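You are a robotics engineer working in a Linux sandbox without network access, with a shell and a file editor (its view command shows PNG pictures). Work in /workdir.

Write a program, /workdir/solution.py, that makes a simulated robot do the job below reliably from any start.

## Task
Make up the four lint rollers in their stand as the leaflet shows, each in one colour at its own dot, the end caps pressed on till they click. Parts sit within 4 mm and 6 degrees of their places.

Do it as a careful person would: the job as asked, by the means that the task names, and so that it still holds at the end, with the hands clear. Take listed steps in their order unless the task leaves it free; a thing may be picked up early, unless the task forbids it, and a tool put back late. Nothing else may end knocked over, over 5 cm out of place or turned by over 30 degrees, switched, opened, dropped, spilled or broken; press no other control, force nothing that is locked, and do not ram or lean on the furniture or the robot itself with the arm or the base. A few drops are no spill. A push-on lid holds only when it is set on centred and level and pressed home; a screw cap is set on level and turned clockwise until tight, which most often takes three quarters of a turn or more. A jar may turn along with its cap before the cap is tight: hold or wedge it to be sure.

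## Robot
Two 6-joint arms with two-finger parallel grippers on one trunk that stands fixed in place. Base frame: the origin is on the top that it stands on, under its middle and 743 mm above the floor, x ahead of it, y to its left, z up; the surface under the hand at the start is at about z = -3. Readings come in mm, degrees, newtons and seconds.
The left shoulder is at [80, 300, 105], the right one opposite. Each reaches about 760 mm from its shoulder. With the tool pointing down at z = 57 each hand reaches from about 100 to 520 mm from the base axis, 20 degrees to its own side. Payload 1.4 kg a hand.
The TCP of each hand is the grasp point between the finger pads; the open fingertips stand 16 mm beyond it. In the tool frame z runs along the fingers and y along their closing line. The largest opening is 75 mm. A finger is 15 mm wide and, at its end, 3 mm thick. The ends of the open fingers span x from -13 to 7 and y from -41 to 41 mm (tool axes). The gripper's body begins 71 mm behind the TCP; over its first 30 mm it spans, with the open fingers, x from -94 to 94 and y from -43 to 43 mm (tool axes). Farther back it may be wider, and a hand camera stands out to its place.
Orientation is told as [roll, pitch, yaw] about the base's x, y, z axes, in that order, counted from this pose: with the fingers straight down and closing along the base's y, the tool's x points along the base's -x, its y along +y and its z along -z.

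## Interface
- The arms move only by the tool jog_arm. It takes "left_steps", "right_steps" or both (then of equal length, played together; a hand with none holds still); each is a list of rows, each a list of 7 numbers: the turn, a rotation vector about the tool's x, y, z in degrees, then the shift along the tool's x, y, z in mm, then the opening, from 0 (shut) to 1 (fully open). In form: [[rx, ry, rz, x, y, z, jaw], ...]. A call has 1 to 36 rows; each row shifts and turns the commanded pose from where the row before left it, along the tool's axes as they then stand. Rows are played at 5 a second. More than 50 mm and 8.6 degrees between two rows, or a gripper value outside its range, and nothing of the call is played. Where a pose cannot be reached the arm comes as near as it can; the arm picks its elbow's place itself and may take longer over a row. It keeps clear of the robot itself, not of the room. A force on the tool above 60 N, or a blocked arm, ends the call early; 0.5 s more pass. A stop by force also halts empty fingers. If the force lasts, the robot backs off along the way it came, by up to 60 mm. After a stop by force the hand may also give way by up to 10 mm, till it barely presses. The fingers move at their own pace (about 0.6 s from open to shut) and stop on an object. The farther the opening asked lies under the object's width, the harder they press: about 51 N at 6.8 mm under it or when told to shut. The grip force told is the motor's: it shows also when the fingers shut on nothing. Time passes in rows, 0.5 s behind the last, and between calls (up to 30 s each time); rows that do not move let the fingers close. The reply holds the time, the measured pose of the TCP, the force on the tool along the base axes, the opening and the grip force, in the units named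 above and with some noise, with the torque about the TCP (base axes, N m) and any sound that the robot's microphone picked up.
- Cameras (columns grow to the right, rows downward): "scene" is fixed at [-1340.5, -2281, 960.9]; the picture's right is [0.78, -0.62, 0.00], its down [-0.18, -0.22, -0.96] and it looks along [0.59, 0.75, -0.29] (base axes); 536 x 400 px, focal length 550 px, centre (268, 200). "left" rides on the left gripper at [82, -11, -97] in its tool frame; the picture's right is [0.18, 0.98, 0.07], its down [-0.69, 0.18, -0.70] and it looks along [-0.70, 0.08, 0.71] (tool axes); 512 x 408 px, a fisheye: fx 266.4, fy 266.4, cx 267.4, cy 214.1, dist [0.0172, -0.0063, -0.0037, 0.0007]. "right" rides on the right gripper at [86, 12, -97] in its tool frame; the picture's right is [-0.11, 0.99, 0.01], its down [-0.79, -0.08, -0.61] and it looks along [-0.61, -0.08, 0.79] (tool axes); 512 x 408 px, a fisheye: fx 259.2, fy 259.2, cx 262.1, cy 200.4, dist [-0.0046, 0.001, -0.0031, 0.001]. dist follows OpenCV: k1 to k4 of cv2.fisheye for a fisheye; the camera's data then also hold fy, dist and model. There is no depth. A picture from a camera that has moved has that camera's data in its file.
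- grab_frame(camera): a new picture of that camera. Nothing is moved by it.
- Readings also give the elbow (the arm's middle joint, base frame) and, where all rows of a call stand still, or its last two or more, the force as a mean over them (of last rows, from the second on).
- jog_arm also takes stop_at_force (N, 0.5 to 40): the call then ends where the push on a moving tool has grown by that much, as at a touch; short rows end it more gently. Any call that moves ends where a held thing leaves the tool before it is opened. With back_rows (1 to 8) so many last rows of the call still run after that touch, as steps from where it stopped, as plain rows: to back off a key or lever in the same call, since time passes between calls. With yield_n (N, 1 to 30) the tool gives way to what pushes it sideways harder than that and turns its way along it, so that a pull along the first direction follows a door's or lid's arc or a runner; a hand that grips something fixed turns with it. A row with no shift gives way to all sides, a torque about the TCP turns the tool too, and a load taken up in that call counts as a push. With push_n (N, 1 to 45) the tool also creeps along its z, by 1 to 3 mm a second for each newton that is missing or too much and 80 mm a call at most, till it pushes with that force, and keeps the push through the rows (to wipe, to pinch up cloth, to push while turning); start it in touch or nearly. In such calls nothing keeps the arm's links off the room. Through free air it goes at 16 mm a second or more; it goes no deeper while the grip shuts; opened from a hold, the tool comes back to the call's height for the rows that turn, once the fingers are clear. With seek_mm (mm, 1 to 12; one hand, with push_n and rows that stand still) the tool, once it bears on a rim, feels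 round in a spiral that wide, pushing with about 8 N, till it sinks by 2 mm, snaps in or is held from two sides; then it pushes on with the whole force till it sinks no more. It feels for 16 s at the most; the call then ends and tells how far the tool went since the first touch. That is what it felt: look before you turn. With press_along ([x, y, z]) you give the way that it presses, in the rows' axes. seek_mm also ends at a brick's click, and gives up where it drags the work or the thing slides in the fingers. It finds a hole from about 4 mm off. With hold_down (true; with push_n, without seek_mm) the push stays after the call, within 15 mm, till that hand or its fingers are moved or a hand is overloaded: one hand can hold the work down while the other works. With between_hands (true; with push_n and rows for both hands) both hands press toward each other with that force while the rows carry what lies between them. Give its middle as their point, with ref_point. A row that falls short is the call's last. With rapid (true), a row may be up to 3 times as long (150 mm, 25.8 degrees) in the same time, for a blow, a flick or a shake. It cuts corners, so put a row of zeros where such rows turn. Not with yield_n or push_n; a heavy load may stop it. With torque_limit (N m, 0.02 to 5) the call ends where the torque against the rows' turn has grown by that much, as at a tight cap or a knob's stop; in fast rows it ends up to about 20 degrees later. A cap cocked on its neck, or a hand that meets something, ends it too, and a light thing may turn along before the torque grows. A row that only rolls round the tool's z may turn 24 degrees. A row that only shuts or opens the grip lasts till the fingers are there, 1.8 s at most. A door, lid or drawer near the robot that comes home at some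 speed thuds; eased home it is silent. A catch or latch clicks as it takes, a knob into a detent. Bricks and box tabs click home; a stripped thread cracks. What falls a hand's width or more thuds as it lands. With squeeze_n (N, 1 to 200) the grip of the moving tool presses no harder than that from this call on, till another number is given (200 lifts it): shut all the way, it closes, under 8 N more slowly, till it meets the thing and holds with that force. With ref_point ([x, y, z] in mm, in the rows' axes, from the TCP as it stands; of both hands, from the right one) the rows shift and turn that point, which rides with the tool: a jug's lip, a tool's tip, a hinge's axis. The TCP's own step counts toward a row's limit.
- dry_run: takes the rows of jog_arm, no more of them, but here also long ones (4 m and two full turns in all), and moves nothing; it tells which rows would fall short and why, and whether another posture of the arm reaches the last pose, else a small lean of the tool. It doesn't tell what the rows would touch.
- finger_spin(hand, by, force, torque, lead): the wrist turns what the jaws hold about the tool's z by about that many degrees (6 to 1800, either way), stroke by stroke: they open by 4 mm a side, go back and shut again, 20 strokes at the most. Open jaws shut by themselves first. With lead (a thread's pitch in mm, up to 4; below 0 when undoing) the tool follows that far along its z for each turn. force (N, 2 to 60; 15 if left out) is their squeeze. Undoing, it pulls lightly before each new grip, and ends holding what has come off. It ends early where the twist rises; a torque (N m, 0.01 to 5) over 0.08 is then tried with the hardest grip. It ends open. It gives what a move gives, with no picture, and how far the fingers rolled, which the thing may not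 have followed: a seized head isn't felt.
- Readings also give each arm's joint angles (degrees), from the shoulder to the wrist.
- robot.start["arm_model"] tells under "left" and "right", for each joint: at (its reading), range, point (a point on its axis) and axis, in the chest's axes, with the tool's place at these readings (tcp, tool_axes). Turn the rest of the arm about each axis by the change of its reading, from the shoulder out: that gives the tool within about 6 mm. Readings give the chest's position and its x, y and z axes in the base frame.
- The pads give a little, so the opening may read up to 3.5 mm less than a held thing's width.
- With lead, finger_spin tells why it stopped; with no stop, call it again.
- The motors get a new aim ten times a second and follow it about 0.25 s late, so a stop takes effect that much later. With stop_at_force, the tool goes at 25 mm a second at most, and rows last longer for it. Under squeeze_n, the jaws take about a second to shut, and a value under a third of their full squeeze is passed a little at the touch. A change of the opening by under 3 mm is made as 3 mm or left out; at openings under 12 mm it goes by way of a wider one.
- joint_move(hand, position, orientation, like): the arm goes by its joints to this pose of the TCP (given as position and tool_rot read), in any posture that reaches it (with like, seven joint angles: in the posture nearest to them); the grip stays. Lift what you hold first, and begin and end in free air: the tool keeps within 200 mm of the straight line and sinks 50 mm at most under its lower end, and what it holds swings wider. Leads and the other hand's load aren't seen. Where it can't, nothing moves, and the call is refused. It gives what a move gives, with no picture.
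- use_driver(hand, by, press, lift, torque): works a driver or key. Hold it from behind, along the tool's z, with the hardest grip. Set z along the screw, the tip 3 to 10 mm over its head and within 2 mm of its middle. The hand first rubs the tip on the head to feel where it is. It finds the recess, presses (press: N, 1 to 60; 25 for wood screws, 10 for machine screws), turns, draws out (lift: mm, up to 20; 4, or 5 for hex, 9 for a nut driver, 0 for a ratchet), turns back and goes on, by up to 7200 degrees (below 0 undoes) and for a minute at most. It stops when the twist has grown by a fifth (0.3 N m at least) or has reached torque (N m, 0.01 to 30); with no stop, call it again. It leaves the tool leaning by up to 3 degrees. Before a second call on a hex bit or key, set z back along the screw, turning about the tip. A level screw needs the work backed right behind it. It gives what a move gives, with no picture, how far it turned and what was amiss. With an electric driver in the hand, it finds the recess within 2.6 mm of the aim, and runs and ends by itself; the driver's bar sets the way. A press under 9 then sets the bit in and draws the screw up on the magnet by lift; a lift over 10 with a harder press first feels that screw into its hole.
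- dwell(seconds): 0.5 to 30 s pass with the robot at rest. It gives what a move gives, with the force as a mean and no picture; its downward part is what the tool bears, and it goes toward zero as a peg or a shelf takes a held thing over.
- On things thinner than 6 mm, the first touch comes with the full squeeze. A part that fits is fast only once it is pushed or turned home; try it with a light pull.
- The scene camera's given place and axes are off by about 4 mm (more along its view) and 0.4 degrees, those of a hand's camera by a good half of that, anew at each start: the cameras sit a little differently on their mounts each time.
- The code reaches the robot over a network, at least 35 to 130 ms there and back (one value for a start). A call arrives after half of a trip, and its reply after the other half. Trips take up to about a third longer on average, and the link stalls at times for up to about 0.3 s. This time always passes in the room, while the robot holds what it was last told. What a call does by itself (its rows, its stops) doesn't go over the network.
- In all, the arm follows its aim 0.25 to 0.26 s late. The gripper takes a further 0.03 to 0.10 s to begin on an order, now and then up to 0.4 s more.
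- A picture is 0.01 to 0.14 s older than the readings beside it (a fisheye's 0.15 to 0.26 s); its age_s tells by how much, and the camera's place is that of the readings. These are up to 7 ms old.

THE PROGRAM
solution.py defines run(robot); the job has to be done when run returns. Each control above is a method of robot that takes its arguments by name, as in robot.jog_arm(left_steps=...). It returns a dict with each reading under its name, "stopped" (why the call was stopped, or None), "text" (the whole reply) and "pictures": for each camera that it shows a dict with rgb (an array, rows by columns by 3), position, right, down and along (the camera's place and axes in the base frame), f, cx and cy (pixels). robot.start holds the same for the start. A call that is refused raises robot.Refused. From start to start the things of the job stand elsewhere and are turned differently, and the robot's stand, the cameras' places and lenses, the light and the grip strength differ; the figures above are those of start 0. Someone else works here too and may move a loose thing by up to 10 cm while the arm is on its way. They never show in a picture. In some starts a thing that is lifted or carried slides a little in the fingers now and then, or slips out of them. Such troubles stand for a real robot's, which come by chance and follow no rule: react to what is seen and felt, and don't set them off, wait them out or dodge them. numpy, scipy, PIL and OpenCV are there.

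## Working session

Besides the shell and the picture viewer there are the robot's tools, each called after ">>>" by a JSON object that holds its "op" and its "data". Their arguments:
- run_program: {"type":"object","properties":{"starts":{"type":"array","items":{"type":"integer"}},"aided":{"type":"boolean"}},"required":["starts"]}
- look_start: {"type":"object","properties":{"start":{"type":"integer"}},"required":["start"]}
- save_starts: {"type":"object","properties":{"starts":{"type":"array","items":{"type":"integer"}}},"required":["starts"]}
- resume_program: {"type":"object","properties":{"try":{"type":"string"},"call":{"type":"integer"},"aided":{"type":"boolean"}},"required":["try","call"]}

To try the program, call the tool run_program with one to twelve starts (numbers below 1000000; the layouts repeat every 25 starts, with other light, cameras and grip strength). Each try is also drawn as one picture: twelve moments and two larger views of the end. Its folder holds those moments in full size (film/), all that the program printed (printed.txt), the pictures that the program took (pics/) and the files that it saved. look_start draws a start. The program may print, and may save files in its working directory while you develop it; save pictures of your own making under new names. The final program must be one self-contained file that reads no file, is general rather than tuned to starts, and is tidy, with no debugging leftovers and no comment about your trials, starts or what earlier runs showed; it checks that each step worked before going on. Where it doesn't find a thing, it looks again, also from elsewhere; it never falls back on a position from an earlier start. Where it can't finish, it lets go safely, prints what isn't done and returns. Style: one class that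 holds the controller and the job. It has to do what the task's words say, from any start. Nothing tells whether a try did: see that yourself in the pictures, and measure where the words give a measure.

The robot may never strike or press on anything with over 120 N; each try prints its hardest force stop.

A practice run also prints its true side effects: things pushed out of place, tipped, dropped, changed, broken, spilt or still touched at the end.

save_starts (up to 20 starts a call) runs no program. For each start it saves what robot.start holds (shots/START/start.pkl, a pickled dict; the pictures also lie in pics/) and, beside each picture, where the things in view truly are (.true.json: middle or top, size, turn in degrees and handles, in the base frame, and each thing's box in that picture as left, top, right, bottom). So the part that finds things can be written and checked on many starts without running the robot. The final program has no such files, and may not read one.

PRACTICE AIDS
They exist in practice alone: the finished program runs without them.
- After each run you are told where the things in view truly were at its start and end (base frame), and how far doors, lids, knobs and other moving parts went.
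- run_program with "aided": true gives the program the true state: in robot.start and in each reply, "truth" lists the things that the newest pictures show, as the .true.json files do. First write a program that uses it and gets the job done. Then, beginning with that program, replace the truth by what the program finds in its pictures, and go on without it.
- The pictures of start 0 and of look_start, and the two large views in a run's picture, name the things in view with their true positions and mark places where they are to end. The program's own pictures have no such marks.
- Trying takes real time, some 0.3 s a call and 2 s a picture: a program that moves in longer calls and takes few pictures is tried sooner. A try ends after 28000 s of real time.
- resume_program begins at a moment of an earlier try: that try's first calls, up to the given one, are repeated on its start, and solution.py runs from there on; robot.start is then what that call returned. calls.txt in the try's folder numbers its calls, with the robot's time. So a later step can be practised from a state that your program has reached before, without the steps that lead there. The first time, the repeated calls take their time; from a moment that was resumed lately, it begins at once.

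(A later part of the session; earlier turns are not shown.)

```bash
cd /workdir && cat src/c_belief.py
```

```text
# ---------------------------------------------------------------------------------------------------- the job

# An arm's errors: joint offsets, sag for each N m, backlash, what differs with each posture, the camera's mount.
OFFSET, SAG, BACKLASH, PLAY, MOUNT = (slice(6 * i, 6 * i + 6) for i in range(5))
ARM_ERRORS = np.array([[0, 0, 0, 0, 0, 0], [0, 0.04, 0.08, 0.35, 0.3, 0.3], [0.11, 0, 0, 0.13, 0.11, 0.08],
                       [0, 0, 0, 0, 0, 0], [0, 0, 0, 0, 0, 0]]).ravel()
ARM_SPREAD = np.array([[0.5, 0.4, 0.4, 1.5, 1.8, 2.2], [0, 0.02, 0.03, 0.1, 0.2, 0.3], [0.04, 0, 0, 0.04, 0.04, 0.04],
                       [0.11, 0.04, 0.05, 0.1, 0.1, 0.11], [2.5, 2.5, 2.5, 0.25, 0.25, 0.25]]).ravel()
BENCH, SCALE = 60, 61

# How much a thing may shift and turn when it is brushed, by how it rests.
GIVE = {"standing": [2, 2, 0.02, 0.02, 0.02, 0.7], "lying": [2, 2, 0.7, 0.7, 0.7, 1.5],
        "held": [1.5, 0.3, 1.5, 0.5, 3, 0.5], "socketed": [0.5, 0.5, 0.05, 0.8, 0.8, 0],
        "threaded": [0.5, 0.5, 0.1, 0.5, 0.5, 0]}
LANDING = {"standing": [1.5, 1.5, 9, 0.02, 0.02, 0], "lying": [3, 3, 2, 1.5, 1.5, 2],
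           "socketed": [0.8, 0.8, 2, 1.2, 1.2, 0], "threaded": [0.6, 0.6, 2, 0.5, 0.5, 0]}

# For each kind of part, in the leaflet's order: the height of its seat, how far above that it starts to engage, how
# much higher it arrives, how well it has to be lined up, how far it may slide down by itself, how far the fingers
# back off from it and how hard they hold it.
ORDER = ("handle", "ring", "core", "refill", "cap")
SEAT_HEIGHT = dict(zip(ORDER, (11.8, 91, 101.5, 101.3, 205.2)))
ENTRY = dict(zip(ORDER, (29.4, 120, 109.5, 99.9, 5.8)))
ARRIVAL = dict(zip(ORDER, (22, 22, 18, 28, 18)))
LINE_UP = dict(zip(ORDER, (1.2, 1.1, 1.1, 0.7, 0.9)))
SLIDES = dict(zip(ORDER, ([0, 10, 16], [10, 20, 30, 40, 50, 65, 80], [0, 20, 40, 60], [0, 20, 40, 60], [0])))
BACK_OFF = dict(zip(ORDER, (50, 50, 65, 65, 35)))
SQUEEZE = dict(zip(ORDER, (35, 30, 25, 18, 30)))
WEIGHT = dict(zip(ORDER, (0.3, 0.12, 0.3, 0.3, 0.12)))
PUSHES = np.arange(4, 53, 4.0)
GRASP_ROOM, RELEASE_ROOM, LIFT, EASY, SETBACKS, WORK_WIDTH = 22, 16, 46, 2.2, 16, 1240

# The first pictures: the arm's swing to its own side, the tool's reach and height, its tilt and its turn.
SURVEY = ((0, 310, 160, 0, 15), (33, 290, 160, 0, -20), (35, 185, 160, 0, 5), (-3, 175, 160, 0, 15),
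          (-42, 175, 160, 0, 0), (-72, 200, 160, 0, -10), (-70, 300, 160, 0, -15), (-58, 370, 165, 5, 25),
          (-38, 280, 160, 0, -15), (-30, 270, 225, 22, 10), (-24, 380, 170, 8, 20))
SEARCH = [(x, y, 0) for y in (120, 280, -30, -190, 400, -380, -540) for x in (120, 280, 440, 590)
          if x < 500 or y > 0]

# Directions in the tool frame in which a hand camera sees past its own fingers.
GLANCES = unit(np.array([[-0.45, 0, 1], [-0.45, -0.45, 1], [-0.45, 0.45, 1], [-0.9, 0, 1]]))


class RollerJob:
    """Controls both arms, keeps track of the parts and makes up the rollers."""

    def __init__(self, robot):
        self.robot = robot
        self.reading = robot.start
        self.random = np.random.default_rng(0)
        self.arms = {}
        for index, hand in enumerate(SIDE):
            p, R = self.read_pose(hand)
            picture = robot.start["pictures"][hand]
            axes = Rotation.from_matrix(np.column_stack([picture[key] for key in ("right", "down", "along")]))
            self.arms[hand] = Record(
                kind="arm", hand=hand, slot=index * len(ARM_ERRORS), errors=ARM_ERRORS.copy(), held=None,
                mount=(R.T @ (picture["position"] - p), R.T @ axes.as_matrix()), q=joint_angles(hand, p, R),
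                opening=FULL_OPENING, jaw=FULL_OPENING, aim=None, command=None, slack=np.zeros(6), watched=None,
                palettes=[], failures=[], lag=LAG.copy(), lag_covariance=LAG_SPREAD[:, None] ** 2 * np.eye(4))
        self.bench, self.scale, self.clicked, self.attempt = -3.0, 1.0, False, None
        self.covariance = np.diag(np.r_[ARM_SPREAD, ARM_SPREAD, 6, 0.06] ** 2)
        self.things, self.boxes, self.trays, self.stand, self.bare = [], [], [], None, None

    # ------------------------------------------------------------------------------------------ what is believed

    def read_pose(self, hand):
        R = Rotation.from_euler("xyz", self.reading[hand + "_tool_rot"], degrees=True).as_matrix()
        return np.array(self.reading[hand + "_position"]), R @ TOOL_DOWN

    def take_reading(self, reading):
        """Adopt a reply's readings. What was known of an arm's errors in its last posture fades as it moves."""
        self.reading = reading
        for arm in self.arms.values():
            q = joint_angles(arm.hand, *self.read_pose(arm.hand))
            moved = np.where(np.abs(q - arm.q).max() > 0.15, q - arm.q, 0)
            kept, span = np.exp(-length(moved) / 10), slice(arm.slot + PLAY.start, arm.slot + PLAY.stop)
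            arm.errors[PLAY] *= kept
            self.covariance[span] *= kept
            self.covariance[:, span] *= kept
            self.covariance[span, span] += np.diag(ARM_SPREAD[PLAY] ** 2) * (1 - kept ** 2)
            arm.slack = np.clip(arm.slack + moved / 0.13, -1, 1)
            arm.q, arm.opening = q, reading[arm.hand + "_opening"]

    @staticmethod
    def error_weights(arm, q):
        """How much each of an arm's joint errors counts in a posture."""
        torques = gravity_torques(arm_chain(arm.hand, q))
        return np.array([np.ones(6), torques, np.clip(torques / 0.06 - arm.slack, -1, 1), np.ones(6)])

    def joint_errors(self, arm, q):
        return np.sum(self.error_weights(arm, q) * arm.errors[:MOUNT.start].reshape(4, 6), 0)

    def pose(self, body):
        """The believed pose of an arm's tool or of a thing; None stands for the base."""
        if body is None:
            return np.zeros(3), np.eye(3)
        if body.kind == "arm":
            chain = arm_chain(body.hand, body.q + self.joint_errors(body, body.q))
            return chain.p, chain.R
        p, R = self.pose(body.parent)
        return p + R @ body.p, R @ body.R

    @staticmethod
    def camera_mount(arm):
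        error = arm.errors[MOUNT]
        return arm.mount[0] + error[:3], rotation(error[3:]) @ arm.mount[1]

    def place_view(self, view):
        """Give a picture the believed pose of its camera."""
        (p, R), mount = self.pose(view.arm), self.camera_mount(view.arm)
        view.p, view.R = p + R @ mount[0], R @ mount[1]

    def sensitivity(self, body, point):
        """How a point on an arm's tool or on a thing shifts and turns with each value of the filter."""
        if body is None:
            return np.zeros((6, len(self.covariance)))
        if body.kind == "arm":
            M = self.sensitivity(None, point)
            jacobian = arm_jacobian(arm_chain(body.hand, body.q + self.joint_errors(body, body.q)), point)
            M[:, body.slot:body.slot + MOUNT.start] = np.tile(jacobian, 4) * self.error_weights(body, body.q).ravel()
            return M
        M = self.sensitivity(body.parent, point)
        M[:, body.slot:body.slot + 6] = twist_map(self.pose(body)[0], self.pose(body.parent)[1], point)
        return M

    def seen_sensitivity(self, view, thing):
        """The same for a thing as a camera sees it, with the kit's scale as a seventh row."""
        point, mount = self.pose(thing)[0], view.arm.slot + MOUNT.start
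        M = self.sensitivity(thing, point) - self.sensitivity(view.arm, point)
        M[:, mount:mount + 6] -= twist_map(view.p, self.pose(view.arm)[1], point)
        return np.vstack([M, np.eye(len(self.covariance))[SCALE]])

    def forget(self, slot, spread):
        span = slice(slot, slot + len(spread))
        self.covariance[span] = self.covariance[:, span] = 0
        self.covariance[span, span] = np.diag(np.square(spread))

    @staticmethod
    def give(thing):
        """The ways, as columns, in which a thing may shift and turn by itself; a held one turns about the TCP."""
        return twist_map(thing.p * (thing.rest != "held"), np.eye(3), thing.p) * GIVE[thing.rest]

    def loosen(self, thing, times=1.0):
        span = slice(thing.slot, thing.slot + 6)
        self.covariance[span, span] += self.give(thing) @ self.give(thing).T * times ** 2

    def surprise(self, H, miss, noise):
        return miss @ np.linalg.solve(H @ self.covariance @ H.T + noise, miss)

    def correct(self, H, miss, noise):
        """One step of the Kalman filter."""
        gain = np.linalg.solve(H @ self.covariance @ H.T + noise, H @ self.covariance).T
        step = gain @ miss
        self.covariance -= gain @ H @ self.covariance
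        self.covariance = (self.covariance + self.covariance.T) / 2
        self.bench += step[BENCH]
        self.scale += step[SCALE]
        for arm in self.arms.values():
            arm.errors += step[arm.slot:arm.slot + len(ARM_ERRORS)]
        for thing in self.things:
            thing.p = thing.p + step[thing.slot:thing.slot + 3]
            thing.R = rotation(step[thing.slot + 3:thing.slot + 6]) @ thing.R

    def put(self, thing, rest, parent, p, R, spread):
        """Believe that a thing rests this way on a parent, at about this pose in the base frame."""
        origin, axes = self.pose(parent)
        thing.rest, thing.parent, thing.p, thing.R, thing.missed = rest, parent, axes.T @ (p - origin), axes.T @ R, 0
        thing.seat, thing.home = None, False
        self.forget(thing.slot, spread)
        if rest == "standing":
            H = np.zeros((1, len(self.covariance)))
            H[0, thing.slot + 2], H[0, BENCH] = 1, -1
            self.correct(H, np.array([self.bench - thing.p[2]]), np.array([[0.01]]))

    def add_thing(self, kind, colour):
        thing = Record(kind=kind, colour=colour, slot=len(self.covariance), rest=None, parent=None, p=np.zeros(3),
                       R=np.eye(3), seat=None, home=False, missed=0)
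        self.covariance = np.pad(self.covariance, (0, 6))
        self.things.append(thing)
        return thing

    def located(self):
        """The things whose place is known; the rollers' parts are lost along with their stand."""
        return [thing for thing in self.things if thing.rest and (self.stand.rest or not thing.seat)]

    # ------------------------------------------------------------------------------------------ seeing

    def visible(self, view, thing, points):
        """Which points of a thing neither the robot nor another thing hides in a picture."""
        clear = sample(view.lit, pixels_of(view, points), cv2.INTER_NEAREST) > 0
        for arm in self.arms.values():
            p, R = self.pose(arm)
            for corners in gripper_pieces(arm.opening):
                clear &= ~hidden_by_piece(corners, (view.p - p) @ R, (points - p) @ R, 0 if thing is arm.held else 2)
            balls = HAND_BALLS[:0] if arm is view.arm else gripper_balls(0, arm.mount[0])[:-2 * len(FINGER_BALLS)]
            centres, radii = arm_balls(arm.hand, arm.q[None], balls)
            clear &= ~hidden_by_balls(centres[0], radii, view.p, points)
        for centre, R, half in self.boxes:
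            eye, local = (view.p - centre) @ R + X * half, (points - centre) @ R + X * half
            crossing = eye + (local - eye) * eye[0] / (eye[0] - local[:, :1])
            clear &= (local[:, 0] * eye[0] > 0) | (np.abs(crossing) > half).any(1)
        for other in self.located():
            if other is not thing:
                p, R = self.pose(other)
                eye, local = (view.p - p) @ R / self.scale, (points - p) @ R / self.scale
                for profile, place, _ in solids_of(other):
                    half = profile.max(0) * [1, 0.5]
                    near = clear & hidden_by_balls((place + Z * half[1])[None], length(half) + 9, eye, local)
                    if near.any():
                        clear[near] = ~hidden_by_solid(profile, eye - place, local[near] - place)
        return clear

    def expected_edges(self, view, thing, change):
        """The visible outline of a thing whose pose and scale are changed a little, and how it moves with them."""
        p, R = self.pose(thing)
        p, R, scale = p + change[:3], rotation(change[3:6]) @ R, self.scale + change[6]
        eye, rows = (view.p - p) @ R / scale, []
        for profile, place, tint in solids_of(thing):
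            spacing = max(1.6, length(eye - place - Z * profile[:, 1].mean()) * 3 / view.lens["f"])
            points, tangents, outward, creases = outline(profile, eye - place, spacing, tint == "grey")
            across = unit(np.cross(tangents, points + place - eye))
            across *= np.sign(np.sum(across * outward, 1))[:, None]
            open_view = ~hidden_by_solid(profile, eye - place, points + 0.15 * across)
            rows.append(np.column_stack([(points + place) @ R.T * scale + p, tangents @ R.T, across @ R.T, creases,
                                         np.full(len(points), TINTS.index(tint))])[open_view])
        rows = np.vstack(rows)
        whole = len(rows)
        rows = rows[self.visible(view, thing, rows[:, :3])]
        points = rows[:, :3]
        pixels = pixels_of(view, points)
        rates = np.stack([(pixels_of(view, points + 0.01 * axis) - pixels) / 0.01 for axis in (X, Y, Z)], -1)
        normals = unit(np.einsum("nij,nj->ni", rates, rows[:, 3:6]))[:, ::-1] * [1, -1]
        normals *= np.sign(np.einsum("ni,nij,nj->n", normals, rates, rows[:, 6:9]))[:, None]
        pull = np.einsum("ni,nij->nj", normals, rates)
        jacobian = np.column_stack([pull, np.cross(points - p, pull) * DEGREE, np.sum(pull * (points - p), 1) / scale])
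        return Record(points=points, pixels=pixels, normals=normals, jacobian=jacobian, creases=rows[:, 9] > 0,
                      tints=rows[:, 10].astype(int), share=len(rows) / max(whole, 1))

    def fit_outline(self, view, thing, slack):
        """Lay a thing's outline onto a picture. Gives how much of it is found and what that measures; else None."""
        H = self.seen_sensitivity(view, thing)
        give = H[:, thing.slot:thing.slot + 6] @ self.give(thing) * slack
        values, vectors = np.linalg.eigh(H @ self.covariance @ H.T + give @ give.T)
        root = 1.5 * vectors * np.sqrt(np.maximum(values, 0))
        change = np.zeros(7)
        for attempt in range(4):
            edge = self.expected_edges(view, thing, root @ change)
            if len(edge.pixels) < 14:
                return None
            jacobian = edge.jacobian @ root
            reach = 3 if attempt else int(np.clip(2 * np.percentile(length(jacobian), 90), 3, 30))
            offsets, merit = edge_candidates(view, edge, reach)
            offsets += (jacobian @ change)[:, None]
            starts = change + np.vstack([np.zeros(7), self.random.normal(0, 0.7, (2 * reach - 6, 7))])
            before = change
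            change, offsets, weights = match_edges(jacobian, offsets, merit, starts,
                                                   np.geomspace(max(reach / 3.5, 1.3), 0.6, 7))
            if np.abs(jacobian @ (change - before)).max() < 1.5:
                break
        found = weights > 0.17
        precision = weights * found / 0.3 ** 2 * min(1, 50 / max(found.sum(), 1))
        girth, heights = length(edge.jacobian[:, :3]), edge.points @ self.pose(thing)[1][:, 2]
        flaws = [0.2 * ~edge.creases, 0.15 * edge.normals, 0.03 * girth, 0.002 * girth * (heights - heights.mean())]
        A = np.column_stack([edge.jacobian, offsets, *flaws])
        normal = A.T * precision @ A + np.diag([0] * 8 + [1] * 5)
        normal -= normal[:, 8:] @ np.linalg.solve(normal[8:, 8:], normal[8:])
        values, vectors = np.linalg.eigh(normal[:7, :7])
        values, vectors = values[values > 1e-4], vectors[:, values > 1e-4]
        rows = (vectors * np.sqrt(values)).T
        floor = rows * [0.1, 0.1, 0.1, 0.05, 0.05, 0.05, 0.002]
        support = min(found.mean(), 2 * np.mean(found & own_paint(view, edge, offsets - jacobian @ before)))
        return Record(support=support, count=found.sum(), share=edge.share, edge=edge, found=found,
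                      measurement=(rows @ H, vectors.T @ normal[:7, 7] / np.sqrt(values),
                                   np.eye(len(rows)) + floor @ floor.T))

    def track(self, view, thing, slacks=(0.3, 3.0)):
        """Refine the belief by a thing's outline. True if it is seen, False if it is missing, None if out of view."""
        self.place_view(view)
        p, R = self.pose(thing)
        ends = np.array([p + R @ (place + Z * height) * self.scale for profile, place, _ in solids_of(thing)
                         for height in np.linspace(0, profile[:, 1].max(), 4)])
        if not sample(view.lit, pixels_of(view, ends)).any() or length(ends - view.p).min() > 520:
            return None
        for slack in slacks:
            fit = self.fit_outline(view, thing, slack)
            if fit is None or fit.share < 0.25:
                return None
            sure = fit.support > 0.62 and fit.share > 0.45 and fit.count > 22
            if fit.support > 0.45 and fit.count > 11 and self.surprise(*fit.measurement) < 30:
                break
            if sure and slack > 1:
                self.loosen(thing, slack)
                break
        else:
            painted = thing.colour in COLOURS and own_paint(view, self.expected_edges(view, thing, np.zeros(7))).mean()
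            if fit.share < 0.6 or len(fit.found) < 30 or painted > 0.5:
                return None
            thing.missed += 1
            return False
        H, miss, noise = fit.measurement
        self.correct(H, miss, noise * max(1, self.surprise(H, miss, noise) / 12) ** 2)
        thing.missed = 0
        return True

    def picture(self, arm):
        view = develop(self.robot.grab_frame(camera=arm.hand)["pictures"][arm.hand], self.camera_mount(arm),
                       arm.opening, arm.palettes)
        view.arm, view.reading, view.slack = arm, self.reading, arm.slack
        self.place_view(view)
        return view

    def study(self, view):
        """Track all things in a picture, those that are best known first, and note what was seen of each."""
        things = sorted(self.located(), key=lambda thing: np.trace(self.covariance[thing.slot:, thing.slot:][:3, :3]))
        view.seen = {thing.slot: self.track(view, thing) for thing in things}
        self.place_view(view)
        return view

    def look(self, arm):
        return self.study(self.picture(arm))

    def revisit(self, views):
        """Yield earlier pictures, each with the arms believed to stand as they then did."""
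        now, slacks = self.reading, [arm.slack for arm in self.arms.values()]
        for view in views:
            self.take_reading(view.reading)
            view.arm.slack = view.slack
            self.place_view(view)
            yield view
        self.take_reading(now)
        for arm, slack in zip(self.arms.values(), slacks):
            arm.slack = slack

    # ------------------------------------------------------------------------------------------ finding the parts

    def rough_calibration(self, views):
        """Find the arms' joint offsets and the bench's height from the coloured discs that several pictures show."""
        blobs = [blob for view in views for blob in round_blobs(view)]
        arms = list(self.arms.values())
        for tolerance in (40, 15):
            groups = [best for best, *_ in gather_blobs(blobs, self.bench, tolerance).values() if len(best.blobs) > 1]
            if len(groups) < 3:
                return
            heights = np.array([group.place[2] - self.bench for group in groups])
            sights = {arm.hand: [] for arm in arms}
            for view in self.revisit(views):
                q = view.arm.q + self.joint_errors(view.arm, view.arm.q) - view.arm.errors[OFFSET]
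                sights[view.arm.hand] += [[i, *q, *view.arm.mount[1] @ pixel_rays(view.lens, blob.centre)]
                                          for i, group in enumerate(groups) for blob in group.blobs
                                          if blob.view is view]

            def misses(x):
                places = np.column_stack([x[19:].reshape(-1, 2), heights + x[18]])
                out = [[(x[18] + 3) / 6]]
                for arm, errors in zip(arms, x[:18].reshape(2, 9)):
                    rows = np.array(sights[arm.hand]).reshape(-1, 10)
                    chain = arm_chain(arm.hand, rows[:, 1:7] + errors[:6])
                    lines = np.einsum("ni,nij->nj", places[rows[:, 0].astype(int)] - chain.p, chain.R)
                    out += [(unit(lines - arm.mount[0] - errors[6:]) - rows[:, 7:]).ravel() / 0.006,
                            errors / np.r_[ARM_SPREAD[OFFSET], ARM_SPREAD[MOUNT][:3]]]
                return np.concatenate(out)

            start = np.r_[np.zeros(18), self.bench, np.ravel([group.place[:2] for group in groups])]
            x = least_squares(misses, start, loss="soft_l1", f_scale=1.5, x_scale="jac", max_nfev=60).x
            self.bench = x[18]
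            for arm, errors in zip(arms, x[:18].reshape(2, 9)):
                arm.errors[OFFSET], arm.errors[MOUNT][:3] = errors[:6], errors[6:]
                if len(sights[arm.hand]) > 10:
                    self.forget(arm.slot, np.minimum(ARM_SPREAD[OFFSET], 0.5))
            list(self.revisit(views))
        self.forget(BENCH, [2.0])

    def find_stand(self, views, groups):
        """Place the stand by its row of four dots; the sockets are on the side where its plate is wider."""
        dots = row_of_dots(groups)
        if dots is None:
            return
        middle = dots.mean(0)
        along = unit(np.linalg.svd(dots - middle)[2][0] * [1, 1, 0])
        shares, _ = tint_shares(views, middle[2])
        plate = [sample(shares["bench"], (dots + side * 40 * np.cross(Z, along) - BENCH_GRID[0, 0])[:, 1::-1] / CELL)
                 for side in (1, -1)]
        along *= 1 if plate[0].sum() > plate[1].sum() else -1
        if self.stand.order is None:
            self.scale = np.ptp(dots @ along) / (3 * SOCKET_PITCH)
            self.forget(SCALE, [0.01])
        self.stand.order = [COLOURS[i] for i in np.argsort(dots @ along)]
        R = np.column_stack([along, np.cross(Z, along), Z])
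        foot = middle * [1, 1, 0] + Z * self.bench - R[:, 1] * DOT_ROW * self.scale
        self.put(self.stand, "standing", None, foot, R, [3, 3, 9, 0.02, 0.02, 1])

    def confirm(self, thing, rest, p, R, views):
        """Try a place for a missing thing, and keep it only if its outline shows there in the pictures."""
        spread = [3, 3, 9, 0.02, 0.02, 0] if rest == "standing" else [4, 4, 2, 1.5, 1.5, 2]
        self.put(thing, rest, None, p, R, spread)
        nearest = sorted(views, key=lambda view: length(view.p - p))[:8]
        fits = [self.fit_outline(view, thing, 0) for view in self.revisit(nearest)]
        supports = [fit.support for fit in fits if fit and fit.share > 0.5]
        if not supports or np.median(supports) < (0.66 if thing.colour == "grey" else 0.55):
            thing.rest = None
        return bool(thing.rest)

    def vacant(self, place):
        """Whether a place lies in the robot's part of the bench and is taken by nothing that is known."""
        point = place[None] * [1, 1, 0] + Z * (self.bench + 5)
        return abs(place[1]) < WORK_WIDTH / 2 and all(distance(point, *shape)[0] > 8 for arm in self.arms.values()
                                                      for distance, shape, _ in self.surroundings(arm).shapes)

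    def find_missing(self, views):
        """Search pictures for all things whose place isn't known."""
        missing = [thing for thing in self.things if not thing.rest]
        groups = gather_blobs([blob for view in self.revisit(views) for blob in round_blobs(view)], self.bench, 12)
        if not self.stand.rest:
            self.find_stand(views, groups)
        for thing in missing:
            for group in groups.get((thing.kind, thing.colour), []):
                if self.confirm(thing, "standing", group.place * [1, 1, 0] + Z * self.bench, np.eye(3), views):
                    break
        for height in (25, 12):
            handles = [thing for thing in missing if thing.kind == "handle" and not thing.rest]
            shares = tint_shares(views, self.bench + height * self.scale)[0] if handles else None
            for thing in handles:
                line = lying_handle(shares[thing.colour], self.scale)
                if line:
                    foot = line[0] + Z * (self.bench + height * self.scale)
                    self.confirm(thing, "lying", foot, align(Z, line[1]), views)
        if any(thing.colour == "grey" for thing in missing):
            for kind, foot in upright_tubes(views, self.bench, self.scale):
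                spare = [thing for thing in missing if thing.kind == kind and not thing.rest]
                if spare and self.vacant(foot):
                    self.confirm(spare[0], "standing", foot, np.eye(3), views)
        for thing in missing:
            for foot, axis in [] if thing.rest or thing.colour != "grey" else lying_tubes(
                    views, thing.kind, self.bench, self.scale):
                if self.vacant(foot + 50 * axis) and self.confirm(thing, "lying", foot, align(Z, axis), views):
                    break
        found = [thing for thing in missing if thing.rest]
        for view in self.revisit(views):
            for thing in found:
                self.track(view, thing, slacks=(0,))
        for thing in found:
            thing.missed = 0

    def list_parts(self):
        self.stand = self.add_thing("stand", "black")
        self.stand.order = None
        for kind in ("ring", "cap", "handle", "core", "refill"):
            for colour in COLOURS:
                self.add_thing(kind, "grey" if kind in ("core", "refill") else colour)
```

```bash
cd /workdir && cat src/e_plan.py
```

```text
    # ------------------------------------------------------------------------------------------ planning

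    def part(self, kind, colour):
        return next(thing for thing in self.things if (thing.kind, thing.colour) == (kind, colour))

    def seat(self, kind, colour):
        """Where this kind of part belongs on the roller of a colour, and how far above that it starts to engage."""
        if kind == "handle":
            place = socket_place(self.stand.order.index(colour)) + Z * SEAT_HEIGHT[kind]
            parent, rest = self.stand, "socketed"
        else:
            place, parent, rest = Z * SEAT_HEIGHT[kind], self.part("handle", colour), "threaded"
        return Record(name=(kind, colour), parent=parent, rest=rest, place=place, entry=ENTRY[kind] * self.scale)

    def seat_pose(self, seat):
        if seat.parent is None:
            return seat.place + Z * self.bench, seat.axes
        p, R = self.pose(seat.parent)
        return p + R @ seat.place * self.scale, R

    def way_up(self, seat):
        """The direction from which a part comes to a seat."""
        return self.seat_pose(seat)[1][:, 2] if seat.entry else Z

    @staticmethod
    def bench_seat(rest, place, axes):
        return Record(name=None, parent=None, rest=rest, place=place, axes=axes, entry=0)

    def present_seat(self, thing):
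        return self.seat(*thing.seat) if thing.seat else self.bench_seat(thing.rest, thing.p - Z * self.bench, thing.R)

    def occupant(self, kind, colour):
        return next((thing for thing in self.located() if thing.seat == (kind, colour)), None)

    def bare_spots(self, offsets, radius):
        """Spots of the bench, the best first, that have this much room round each of some offsets from them."""
        points = BENCH_GRID[::10, ::10].reshape(-1, 1, 3) + offsets
        bare = sample(cv2.blur(self.bare, (35, 35)), (points - BENCH_GRID[0, 0])[..., 1::-1] / CELL).min(1) > 0.6
        points = points[bare & (np.abs(points[:, 0] - offsets[0] - X * 300) < [220, 300, 1]).all(1)]
        spots = points[:, 0] - offsets[0]
        room = np.min([distance(points + Z * (self.bench + 5), *shape)
                       for distance, shape, _ in self.surroundings(self.arms["left"]).shapes], (0, 2))
        chosen = []
        for i in np.argsort(length(spots - X * 300) / 8 - np.minimum(room, 100)):
            if room[i] > radius and all(length(spots[i] - spot) > 55 for spot in chosen):
                chosen.append(spots[i])
        return chosen

    def free_sockets(self):
        return [self.seat("handle", colour) for colour in COLOURS if not self.occupant("handle", colour)]

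    def spare_seats(self, thing):
        """Where a part can wait for another grip: standing on the bench, or a handle in a free socket or lying."""
        room = RADIUS[thing.kind] + 18
        if thing.kind != "handle":
            return [self.bench_seat("standing", spot, np.eye(3)) for spot in self.bare_spots([0 * Z], room)[:12]]
        seats = self.free_sockets()
        for R in [] if thing.seat and seats else turn(2, np.arange(0, 360, 30)) @ turn(1, HANDLE_SLANT):
            line = np.outer(np.linspace(0, HEIGHT["handle"], 8) - GRIP_BULGE, R[:, 2]) * self.scale
            seats += [self.bench_seat("lying", spot + line[0] + Z * (RADIUS["handle"] * self.scale + 1), R)
                      for spot in self.bare_spots(line * [1, 1, 0], room)[:1]]
        return seats

    def grips(self, kind):
        """Ways to hold a kind of part: tool poses in its frame, with its width there and how awkward each is."""
        ways = []
        if kind in ("ring", "cap"):
            for lean in range(10, 50, 5):
                tip = np.array([-4 * np.cos(2 * lean * DEGREE), 0, HEIGHT[kind] / 5])
                ways.append((tip - tool_axes(0, lean) @ FINGERTIPS, lean, RADIUS[kind], abs(lean - 35) / 60))
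        elif kind == "handle":
            for height, radius, cost in ((GRIP_BULGE, RADIUS[kind], 0), (112, ROD_RADIUS, 0.7),
                                         (185, ROD_RADIUS, 1.2)):
                ways += [(Z * height * self.scale - 6 * tool_axes(0, lean)[:, 2], lean, radius, cost)
                         for lean in (-105, -90, -75, -60, *range(20, 105, 5), 115, 130)]
        else:
            ways = [(Z * height * self.scale, lean, RADIUS[kind], abs(height - 55) / 70 + abs(lean - 45) / 80)
                    for height in (45, 60, 75, 90) for lean in (20, 32, 42, 50, 58, 65, 72)]
        points, leans, radii, costs = map(np.array, zip(*ways))
        return Record(p=points, R=tool_axes(0 * leans, leans), width=2 * radii * self.scale, cost=costs)

    def rate(self, arm, p, R, opening, near):
        """Merit and postures of candidate motions, each a row of points with one rotation; -inf if impossible."""
        q = joint_angles(arm.hand, p, R[..., None, :, :])
        room = joint_room(q).min(-1)
        merit, able = np.full(room.shape, -np.inf), (room > -2) & (np.abs(R[..., 2, 1]) < 0.14)
        if able.any():
            balls, around = gripper_balls(min(opening, FULL_OPENING), arm.mount[0]), self.surroundings(arm, near, [])
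            gap = self.clearance(arm, q[able].reshape(-1, 6), balls, around, True).reshape(able.sum(), -1).min(1)
            twist = np.abs(q[able][:, 0, 4:]) @ [1 / 200, 1 / 400] + 30 * R[able][:, 2, 1] ** 2
            ease = 1.5 * np.sqrt(np.clip(gap / 16, 0, 1)) + 0.8 * np.sqrt(np.clip(room[able] / 10, 0, 1)) - twist
            cramped = np.maximum(3 - gap, 0) + np.maximum(1 - room[able], 0)
            failed = sum(np.exp(-(length(q[able][:, 0] - posture) / 18) ** 2) for posture in arm.failures)
            merit[able] = np.where(gap > -2, ease - cramped - failed, -np.inf)
        return merit, q

    @staticmethod
    def approaches(arm, p, axis, step):
        """Frames round a part's axis; the first has a level y, for an upright part across the arm's line of reach."""
        return frames_about(axis, p - FOOT[arm.hand] - Z * p[2] if abs(axis[2]) > 0.99 else -Z, step)

    def pickings(self, arm, thing, grips):
        """For each grip, the best way for an arm to take a part where it now rests; some may be taken by either end."""
        p, R = self.pose(thing)
        ends = [1] if thing.kind in ("handle", "cap") else [end for end in (1, -1) if end * R[2, 2] > -0.7]
        frames = np.vstack([self.approaches(arm, p, end * R[:, 2], 10) for end in ends])
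        upended = np.repeat(ends, 36) < 0
        feet = p + np.outer(upended, R[:, 2]) * HEIGHT[thing.kind] * self.scale
        points, tools = feet + np.einsum("fij,gj->gfi", frames, grips.p), frames @ grips.R[:, None]
        back = tools[..., 2] * BACK_OFF[thing.kind]
        motions = np.stack([points, points - back / 2, points - back, points + Z * LIFT / 2, points + Z * LIFT], 2)
        merit, q = self.rate(arm, motions, tools, grips.width.max() + GRASP_ROOM, [thing.slot])
        return [Record(merit=merit[g, f] - grips.cost[g], postures=q[g, f], width=grips.width[g], upended=upended[f],
                       p=(points[g, f] - p) @ R, R=R.T @ tools[g, f]) for g, f in enumerate(merit.argmax(1))]

    def placings(self, arm, thing, grips, seat, step=6):
        """For each grip, the best way for an arm to bring a part to a seat and to leave it, backward or upward.

        Where the hand can't go all the way down, the part slides the last bit by itself.
        """
        p, R = self.seat_pose(seat)
        frames = self.approaches(arm, p, R[:, 2], step)
        points, tools = p + np.einsum("fij,gj->gfi", frames, grips.p), frames @ grips.R[:, None]
        near = [other.slot for other in self.things if other is thing or (
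            seat.rest == "threaded" and (other is seat.parent or other.parent is seat.parent))]
        slides, best = SLIDES[thing.kind] if seat.entry else [0], [Record(merit=-np.inf)] * len(points)
        for upward, slide in product((False, True), slides):
            cost = (slide - slides[0]) / 25 + 0.8 * upward
            if max(placing.merit for placing in best) + cost > 3.3:
                continue
            lowest, away = points + Z * slide, (Z if upward else -tools[..., 2]) * BACK_OFF[thing.kind]
            way_down = np.linspace(lowest, points + Z * (seat.entry + ARRIVAL[thing.kind]), 4, axis=2)
            motions = np.concatenate([way_down, np.stack([lowest + away / 2, lowest + away], 2)], 2)
            merit, q = self.rate(arm, motions, tools, grips.width.max() + RELEASE_ROOM, near)
            for g, f in enumerate(merit.argmax(1)):
                if merit[g, f] - cost > best[g].merit:
                    best[g] = Record(merit=merit[g, f] - cost, postures=q[g, f], R=tools[g, f], slide=slide,
                                     upward=upward)
        return best

    def placing_as_held(self, arm, seat):
        axis = arm.held.R[:, 2]
        R = frames_about(axis, np.cross(Y, axis), 360)[0]
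        grip = Record(p=-arm.held.p[None] @ R, R=R.T[None], width=np.array([arm.width]))
        return self.placings(arm, arm.held, grip, seat, step=2)[0]

    def best_pressing(self, cap):
        """The arm and the way to press on a cap that load the wrist least and leave its joints room to push."""
        top = self.pose(cap)[0] + Z * HEIGHT["cap"] * self.scale
        R = tool_axes(*np.mgrid[0:360:5, 10:50:2].reshape(2, -1))
        motions = (top - R @ FINGERTIPS)[:, None] + np.outer([0, 28], Z)
        near = [thing.slot for thing in self.things if thing is cap.parent or thing.parent is cap.parent]
        ways = []
        for arm in self.arms.values():
            merit, q = self.rate(arm, motions, R, 0, near)
            for i in np.flatnonzero(merit > -np.inf):
                lead = deflection(arm_chain(arm.hand, q[i, 0]), top, -Z * 30)
                lack = max(q[i, 0, 3] + lead[3] - JOINT_STOPS[1, 3], 0)
                ways.append((merit[i] - length(lead) / 8 - lack / 3, arm, Record(R=R[i], postures=q[i])))
        if not ways:
            raise RuntimeError(f"neither arm can press on the {cap.colour} cap")
        return max(ways, key=lambda way: way[0])[1:]

    def best_move(self, things, seat):
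        """The best way to bring one of some like parts to a seat with one grip; None if there is none."""
        grips, moves = self.grips(things[0].kind), []
        for arm in self.arms.values():
            pickings = [self.pickings(arm, thing, grips) for thing in things]
            able = np.flatnonzero(np.max([[picking.merit for picking in row] for row in pickings], 0) > -np.inf)
            if len(able):
                placings = self.placings(arm, things[0], Record(p=grips.p[able], R=grips.R[able], width=grips.width),
                                         seat)
                moves += [Record(merit=row[g].merit + placing.merit, arm=arm, thing=thing, seat=seat, picking=row[g],
                                 placing=placing) for thing, row in zip(things, pickings)
                          for g, placing in zip(able, placings)]
        return max((move for move in moves if move.merit > -np.inf), key=lambda move: move.merit, default=None)

    def best_relay(self, thing, goal):
        """The best move to a spare seat from which a part can go on toward its goal; None if there is none."""
        relays, before = [], dict(vars(thing))
        for seat in self.spare_seats(thing):
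            lying = seat.rest == "lying"
            move = not (lying and any(relay.seat.entry and relay.merit > -1 for relay in relays)) and self.best_move(
                [thing], seat)
            if move:
                thing.parent, thing.rest, (thing.p, thing.R) = None, seat.rest, self.seat_pose(seat)
                onward = [self.best_move([thing], stage) for stage in [goal] + lying * self.free_sockets()]
                vars(thing).update(before)
                if any(onward):
                    move.merit = min(move.merit, max(step.merit for step in onward if step)) - 1 - 2.5 * lying
                    relays.append(move)
        return max(relays, key=lambda move: move.merit, default=None)

    def next_move(self, kind, colours):
        """What to move next so that the rollers of these colours get their part of this kind."""
        direct, awkward = [], []
        free = [colour for colour in colours if not self.occupant(kind, colour)]
        for colour in free or colours:
            things = [thing for thing in self.located() if thing.kind == kind
                      and (thing.colour == colour or (thing.colour == "grey" and not thing.seat))]
            move = self.best_move(things, self.seat(kind, colour)) if free else None
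            direct += [move] if move else []
            awkward += [] if move and move.merit > EASY else [(thing, colour, move) for thing in things]
        easy = [move for move in direct if move.merit > EASY]
        if kind != "handle" and easy:
            return min(easy, key=lambda move: move.merit)
        for thing, colour, move in awkward:
            relay = self.best_relay(thing, self.seat(kind, colour))
            if relay and (not move or relay.merit > move.merit):
                return relay
            if move and thing.seat:
                return move
        fair = [move for move in direct if move.merit > 0]
        if fair:
            return max(fair, key=lambda move: (bool(move.thing.seat),
                                               length(self.seat_pose(move.seat)[0] - SHOULDER[move.arm.hand])))
        for thing, colour, move in awkward:
            move = (not move or move.picking.merit < 0) and self.clearing_move(thing) or move
            if move:
                return move
        raise RuntimeError(f"neither arm can bring the {thing.colour} {kind} to its place")

    def clearing_move(self, thing):
        """A move that takes away a part that stands in the way of this one; None if there is none."""
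        p = self.pose(thing)[0]
        others = [other for other in self.located() if other.rest == "standing" and other.kind in ORDER
                  and other is not thing and length(other.p - p) < 170]
        for other in sorted(others, key=lambda other: length(other.p - p) - HEIGHT[other.kind]):
            for seat in self.spare_seats(other):
                move = length(seat.place - p) > 170 and self.best_move([other], seat)
                if move and move.merit > 0:
                    return move
        return None
```

```bash
cd /workdir && cat src/f_job.py; cat main.py; cat mk.sh; cat lg.sh; cat ed.py
```

```text
    # ------------------------------------------------------------------------------------------ handling a part

    def watch(self, thing):
        """Look with both cameras. True if one sees the thing, False if it is missing, None if neither can tell."""
        seen = [self.look(arm).seen.get(thing.slot) for arm in sorted(self.arms.values(), key=lambda arm: not arm.held)]
        return True if True in seen else False if False in seen else None

    def stand_by(self, arm, seat, placing, postures):
        """Take the other arm out of the way of this one's postures, to where it sees the seat from the side."""
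        other = self.arms[OTHER[arm.hand]]
        mouth, heading = self.seat_pose(seat)[0] + Z * seat.entry, np.cross(placing.R[:, 1], Z)
        if not self.viewpoint(other, mouth, 210, 25, heading, np.vstack([postures, placing.postures, arm.q])):
            self.withdraw(other)

    def pick_up(self, arm, thing, picking):
        """Take a part from where it rests, looking at it on the way in, and lift it."""
        def grasp(back):
            p, R = self.pose(thing)
            return p + R @ (picking.p - back * picking.R[:, 2]), R @ picking.R

        planned, hover = grasp(0)[0], grasp(BACK_OFF[thing.kind])
        self.attempt = arm, picking.postures[0]
        arm.jaw = min(picking.width + GRASP_ROOM, FULL_OPENING)
        self.travel(arm, joint_angles(arm.hand, *hover))
        for back, tolerance in ((14, 2.5), (0, 1.1)):
            seen = self.study(self.still_picture(arm)).seen[thing.slot]
            if seen is False or (back and not seen) or length(grasp(0)[0] - planned) > 10:
                thing.missed += not seen
                self.glide(arm, *hover)
                raise RuntimeError(f"the {thing.colour} {thing.kind} is not where it was")
            if not self.settle(arm, *grasp(back), tolerance):
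                self.glide(arm, *hover)
                raise RuntimeError(f"the hand does not get to the {thing.colour} {thing.kind}")
        self.set_jaws(arm, 0, SQUEEZE[thing.kind])
        if abs(arm.opening + 1 - picking.width) > 5:
            self.set_jaws(arm, picking.width + GRASP_ROOM)
            self.loosen(thing, 3)
            self.glide(arm, *hover)
            raise RuntimeError(f"the fingers did not close on the {thing.colour} {thing.kind}")
        if picking.upended:
            thing.p, thing.R = thing.p + thing.R[:, 2] * HEIGHT[thing.kind] * self.scale, thing.R @ turn(0, 180)
        arm.held, arm.width, arm.origin = thing, picking.width, self.present_seat(thing)
        self.put(thing, "held", arm, *self.pose(thing), np.full(6, 0.2))
        self.loosen(thing, 1.2)
        thing.p[1] -= (thing.p - thing.R[:, 2] * (thing.p @ thing.R[:, 2]))[1]
        p, R = self.pose(arm)
        self.glide(arm, p + Z * LIFT, R)
        self.check_hold(arm)

    def check_hold(self, arm):
        """Measure how a part sits in the fingers, where it may have tipped, or slid down or along its axis."""
        def support(p, slack):
            thing.p = p
            fit = self.fit_outline(view, thing, slack)
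            return fit.support if fit else 0

        thing, view = arm.held, self.still_picture(arm)
        places = [thing.p] + [thing.p - way * slide for way in (thing.R[:, 2], self.pose(arm)[1][2])
                              for slide in np.arange(5, 0.15 * HEIGHT[thing.kind] + 10, 5)]
        supports = np.array([support(p, 1.5) for p in places])
        slid = supports.max() > max(supports[0] + 0.06, 0.45)
        tipped = supports[0] > support(places[0], 0) + 0.1
        thing.p = places[supports.argmax() if slid else 0]
        for times in (2 if slid or tipped else 0.5, 3, 5):
            self.loosen(thing, times)
            if self.study(view).seen[thing.slot]:
                break
            view = self.still_picture(arm)

    def carrying_pose(self, arm, seat, placing, height, offset=0):
        """The tool pose that holds the part as it is to rest in a seat, this far above the seat."""
        p, R = self.seat_pose(seat)
        axes = align(placing.R @ arm.held.R[:, 2], R[:, 2]) @ placing.R
        return p + self.way_up(seat) * height + offset - axes @ arm.held.p, axes

    def offset_from(self, seat, thing):
        """How far a part's foot is above a seat, and its way aside from there."""
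        offset, up = self.pose(thing)[0] - self.seat_pose(seat)[0], self.way_up(seat)
        return offset @ up, offset - up * (offset @ up)

    def engage(self, arm, seat, placing):
        """Line the held part up over the mouth of its seat and start it; where it catches, lift it and try again."""
        thing, bias = arm.held, np.zeros(3)
        play, depth = LINE_UP[thing.kind], min(seat.entry, 11)
        for attempt in range(14):
            self.glide(arm, *self.carrying_pose(arm, seat, placing, seat.entry + 9))
            if attempt:
                self.check_hold(arm)
            self.play(arm, [arm.command])
            if self.watch(thing) is False and attempt < 2:
                continue
            probe = turn(2, 137.5 * attempt) @ X * 0.5 * play * np.sqrt(max(attempt - 1, 0))
            for hop in range(7):
                self.glide(arm, *self.carrying_pose(arm, seat, placing, seat.entry + 11, 4 * placing.R[:, 1]))
                self.glide(arm, *self.carrying_pose(arm, seat, placing, seat.entry + 3, probe + bias))
                miss = self.offset_from(seat, thing)[1] - probe
                if length(miss) < play * (1 + hop / 6):
                    break
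                bias = np.clip(bias - 0.5 * miss, -3, 3)
            p, R = self.pose(arm)
            way = self.offset_from(seat, thing)[0] - seat.entry + depth
            self.glide(arm, p - way * self.seat_pose(seat)[1][:, 2], R, step=4, free=False)
            self.shake(seat)
            if self.offset_from(seat, thing)[0] < seat.entry - 0.4 * depth:
                self.watch(thing)
                height, aside = self.offset_from(seat, thing)
                if height < seat.entry - 0.4 * depth and length(aside) < 3.5:
                    return
        self.glide(arm, *self.carrying_pose(arm, seat, placing, seat.entry + ARRIVAL[thing.kind]))
        raise RuntimeError(f"the {thing.colour} {thing.kind} does not go on")

    def shake(self, seat):
        """What carries a seat may have shifted when it was touched."""
        self.loosen(self.stand, 0.15)
        for thing in self.located() if seat.rest == "threaded" else []:
            if thing is seat.parent or thing.parent is seat.parent:
                self.loosen(thing, 0.5)

    def lower(self, arm, seat, placing):
        """Lower the held part toward its seat, as far as planned or as the arm reaches."""
        heights = np.arange(placing.slide - 1, self.offset_from(seat, arm.held)[0] - 2, 2)
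        heights = [height for height in heights
                   if joint_room(joint_angles(arm.hand, *self.carrying_pose(arm, seat, placing, height))) > -4.5]
        for height in heights[::15][::-1]:
            self.glide(arm, *self.carrying_pose(arm, seat, placing, height), step=8, free=False)

    def back_off(self, arm, distance, upward):
        """Draw the open fingers away from a part: upward, or as nearly backward as the arm can."""
        p, R = self.pose(arm)
        goals = p + distance * unit(np.linspace(Z if upward else -R[:, 2], Z, 6))
        room = joint_room(joint_angles(arm.hand, goals, R[None]))
        self.glide(arm, goals[np.minimum(room, -3).argmax()], R)

    def set_down(self, arm, seat):
        """Bring the held part to a seat, lower it, let go and see that it sits there."""
        thing = arm.held
        placing = self.placing_as_held(arm, seat)
        if placing.merit == -np.inf:
            raise RuntimeError(f"the {thing.colour} {thing.kind} can't be brought to its seat as it is held")
        self.attempt = arm, placing.postures[0]
        arrival = self.carrying_pose(arm, seat, placing, seat.entry + ARRIVAL[thing.kind])
        self.travel(arm, joint_angles(arm.hand, *arrival))
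        self.check_hold(arm)
        if seat.entry:
            if self.arms[OTHER[arm.hand]].watched is None:
                self.stand_by(arm, seat, placing, arm.q)
            self.engage(arm, seat, placing)
        self.lower(arm, seat, placing)
        self.set_jaws(arm, arm.width + RELEASE_ROOM)
        arm.held = None
        self.put(thing, seat.rest, seat.parent, *self.seat_pose(seat), LANDING[seat.rest])
        thing.seat = seat.name
        self.shake(seat)
        self.back_off(arm, BACK_OFF[thing.kind], placing.upward)
        self.play(arm, [arm.command])
        if not self.watch(thing) or abs(self.offset_from(seat, thing)[0]) > 3.5:
            raise RuntimeError(f"the {thing.colour} {thing.kind} does not sit in its seat")

    def push_down(self, arm):
        """Push straight down with the fingertips, harder and harder till there is a click; True if there was one."""
        def fingertips():
            p, R = self.read_pose(arm.hand)
            return p + R @ FINGERTIPS

        spot, chain, rest = fingertips(), arm_chain(arm.hand, arm.q), arm.command
        steering, commands, self.clicked = np.zeros(3), [rest], False
        try:
            for force in PUSHES:
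                commands.append(rest + deflection(chain, spot, steering - Z * force))
                self.play(arm, np.linspace(*commands[-2:], 3)[1:])
                drift = (fingertips() - spot) * [1, 1, 0]
                if self.clicked or length(drift) > 14:
                    break
                steering -= 0.25 * drift
        except RuntimeError:
            commands = [rest]
        self.play(arm, commands[::-1])
        return self.clicked

    def press_on(self, cap):
        """Press a cap home with the shut fingertips on its middle."""
        def over_cap(height):
            p, R = self.pose(cap)
            return p + R[:, 2] * HEIGHT["cap"] * self.scale + Z * height - pressing.R @ FINGERTIPS, pressing.R

        seat = self.seat(*cap.seat)
        arm, pressing = self.best_pressing(cap)
        self.attempt = arm, pressing.postures[0]
        self.stand_by(arm, seat, pressing, arm.q)
        arm.jaw = 0
        self.travel(arm, joint_angles(arm.hand, *over_cap(28)))
        self.study(self.still_picture(arm))
        self.glide(arm, *over_cap(10))
        self.play(arm, [arm.command])
        if not self.watch(cap):
            raise RuntimeError(f"the {cap.colour} cap is not on its roller")
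        if not self.settle(arm, *over_cap(4), 1.0, FINGERTIPS):
            raise RuntimeError(f"the fingertips do not get to the {cap.colour} cap")
        self.glide(arm, *over_cap(-3), free=False)
        cap.home = self.push_down(arm)
        self.glide(arm, *over_cap(28), free=False)
        self.shake(seat)
        self.covariance[cap.slot + 2, cap.slot + 2] += 9
        self.play(arm, [arm.command])
        self.watch(cap)
        if not cap.home:
            raise RuntimeError(f"the {cap.colour} cap did not click")

    # ------------------------------------------------------------------------------------------ the whole job

    def lacking(self, kind):
        """The colours of the rollers that don't have their part of this kind yet."""
        return [colour for colour in COLOURS
                if not self.occupant(kind, colour) or self.occupant(kind, colour).colour not in (colour, "grey")]

    def loose_caps(self):
        return [thing for thing in self.things if thing.kind == "cap" and thing.seat and not thing.home]

    def carry_out(self, move):
        self.stand_by(move.arm, move.seat, move.placing, move.picking.postures)
        self.pick_up(move.arm, move.thing, move.picking)
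        self.set_down(move.arm, move.seat)

    def put_back(self, arm):
        """Free a hand after a setback: set down what it still holds, or note that this has slipped out."""
        thing = arm.held
        if arm.opening < arm.width - 6:
            arm.held = None
            self.put(thing, "lying", None, self.pose(thing)[0] * [1, 1, 0], np.eye(3), np.ones(6))
            thing.missed = 2
            return
        for seat in [arm.origin] + self.spare_seats(thing):
            if self.placing_as_held(arm, seat).merit > -np.inf:
                self.set_down(arm, seat)
                return
        raise RuntimeError(f"there is no place to set down the {thing.colour} {thing.kind}")

    def inspect(self):
        """Look at each roller once more; True if nothing is missing from any."""
        for colour in COLOURS:
            self.look_at(self.seat_pose(self.seat("core", colour))[0] + Z * 60)
        return all(thing.missed < 2 for thing in self.things)

    def work(self):
        """Fit the parts in the leaflet's order, and take up again after each setback."""
        self.survey()
        setbacks = 0
        for _ in range(70):
            self.attempt = None
            try:
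                for arm in self.arms.values():
                    if arm.held:
                        self.put_back(arm)
                self.search()
                kind = next((kind for kind in ORDER if self.lacking(kind)), None)
                if self.loose_caps():
                    self.press_on(self.loose_caps()[0])
                elif kind:
                    self.carry_out(self.next_move(kind, self.lacking(kind)))
                elif self.inspect():
                    return
            except (RuntimeError, self.robot.Refused) as setback:
                print("Setback:", setback)
                if self.attempt:
                    self.attempt[0].failures.append(self.attempt[1])
                setbacks += 1
                if setbacks > SETBACKS:
                    raise

    def run(self):
        """Do the job; in any case end with the hands empty and clear, and tell what isn't done."""
        try:
            self.work()
        except (RuntimeError, self.robot.Refused) as error:
            print("Stopped:", error)
        for arm in 2 * list(self.arms.values()):
            try:
                if arm.held:
                    self.put_back(arm)
                self.withdraw(arm)
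            except (RuntimeError, self.robot.Refused) as error:
                print("While clearing away:", error)
        undone = [f"no {kind} at {', '.join(self.lacking(kind))}" for kind in ORDER if self.lacking(kind)]
        undone += [f"the {cap.colour} cap has not clicked" for cap in self.loose_caps()]
        print("Not done: " + "; ".join(undone) if undone else "All four rollers are made up.")


def run(robot):
    RollerJob(robot).run()
#!/bin/bash
# mk.sh [run_start call] : build the logging version, optionally resuming from a checkpoint
cd /workdir; python build.py w_dev.py
[ -n "$1" ] && sed -i "s#RESUME=None#RESUME='/workdir/runs/$1/c$(printf %04d $2).pkl'#" solution.py
[ -n "$1" ] && python -c "import base64,zlib;print('CKPT=%r'%base64.b64encode(zlib.compress(open('runs/$1/c%04d.pkl'%$2,'rb').read())))" >> solution.py
[ -n "$SB" ] && sed -i "s#SETBACKS=3;#SETBACKS=$SB;#" solution.py
python -c "import solution" && grep -o "SETBACKS=[0-9]*;.*" solution.py
#!/bin/bash
for d in /workdir/runs/$1_start*; do echo "== ${d##*/} $(grep -E 'SURVEY|END' $d/log.txt | cut -c1-100 | tr '\n' ' ') moves $(grep -c MOVE $d/log.txt) pushes $(awk '/PRESS/{n=0} / push /{n++} /snap|click/{printf "%d ",n+1}' $d/log.txt)"; grep -E 'SETB|!!|Error' $d/log.txt | grep -v 'heard: snap$' | sed "s/'carry_out', //g; s/; the commanded pose is now the measured one//; s/, approached as far as the arm can//" | cut -c1-170 | head -${2:-12}; done
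import re
def sub(f,a,b,n=1):
    p='/workdir/src/'+f;s=open(p).read();assert s.count(a)>=1,(f,a);assert n==0 or s.count(a)==n,(f,a,s.count(a));open(p,'w').write(s.replace(a,b))
def fn(f,name,new):
    p='/workdir/src/'+f;s=open(p).read()
    m=re.search(r'^( *)(@staticmethod\n *)?def '+name+r'\(.*\n((\1 +.*)?\n)*',s,re.M);assert m,name
    old=m.group(0);tail=old[len(old.rstrip('\n')):]
    open(p,'w').write(s.replace(old,new.strip('\n')+tail if new else ''))
```

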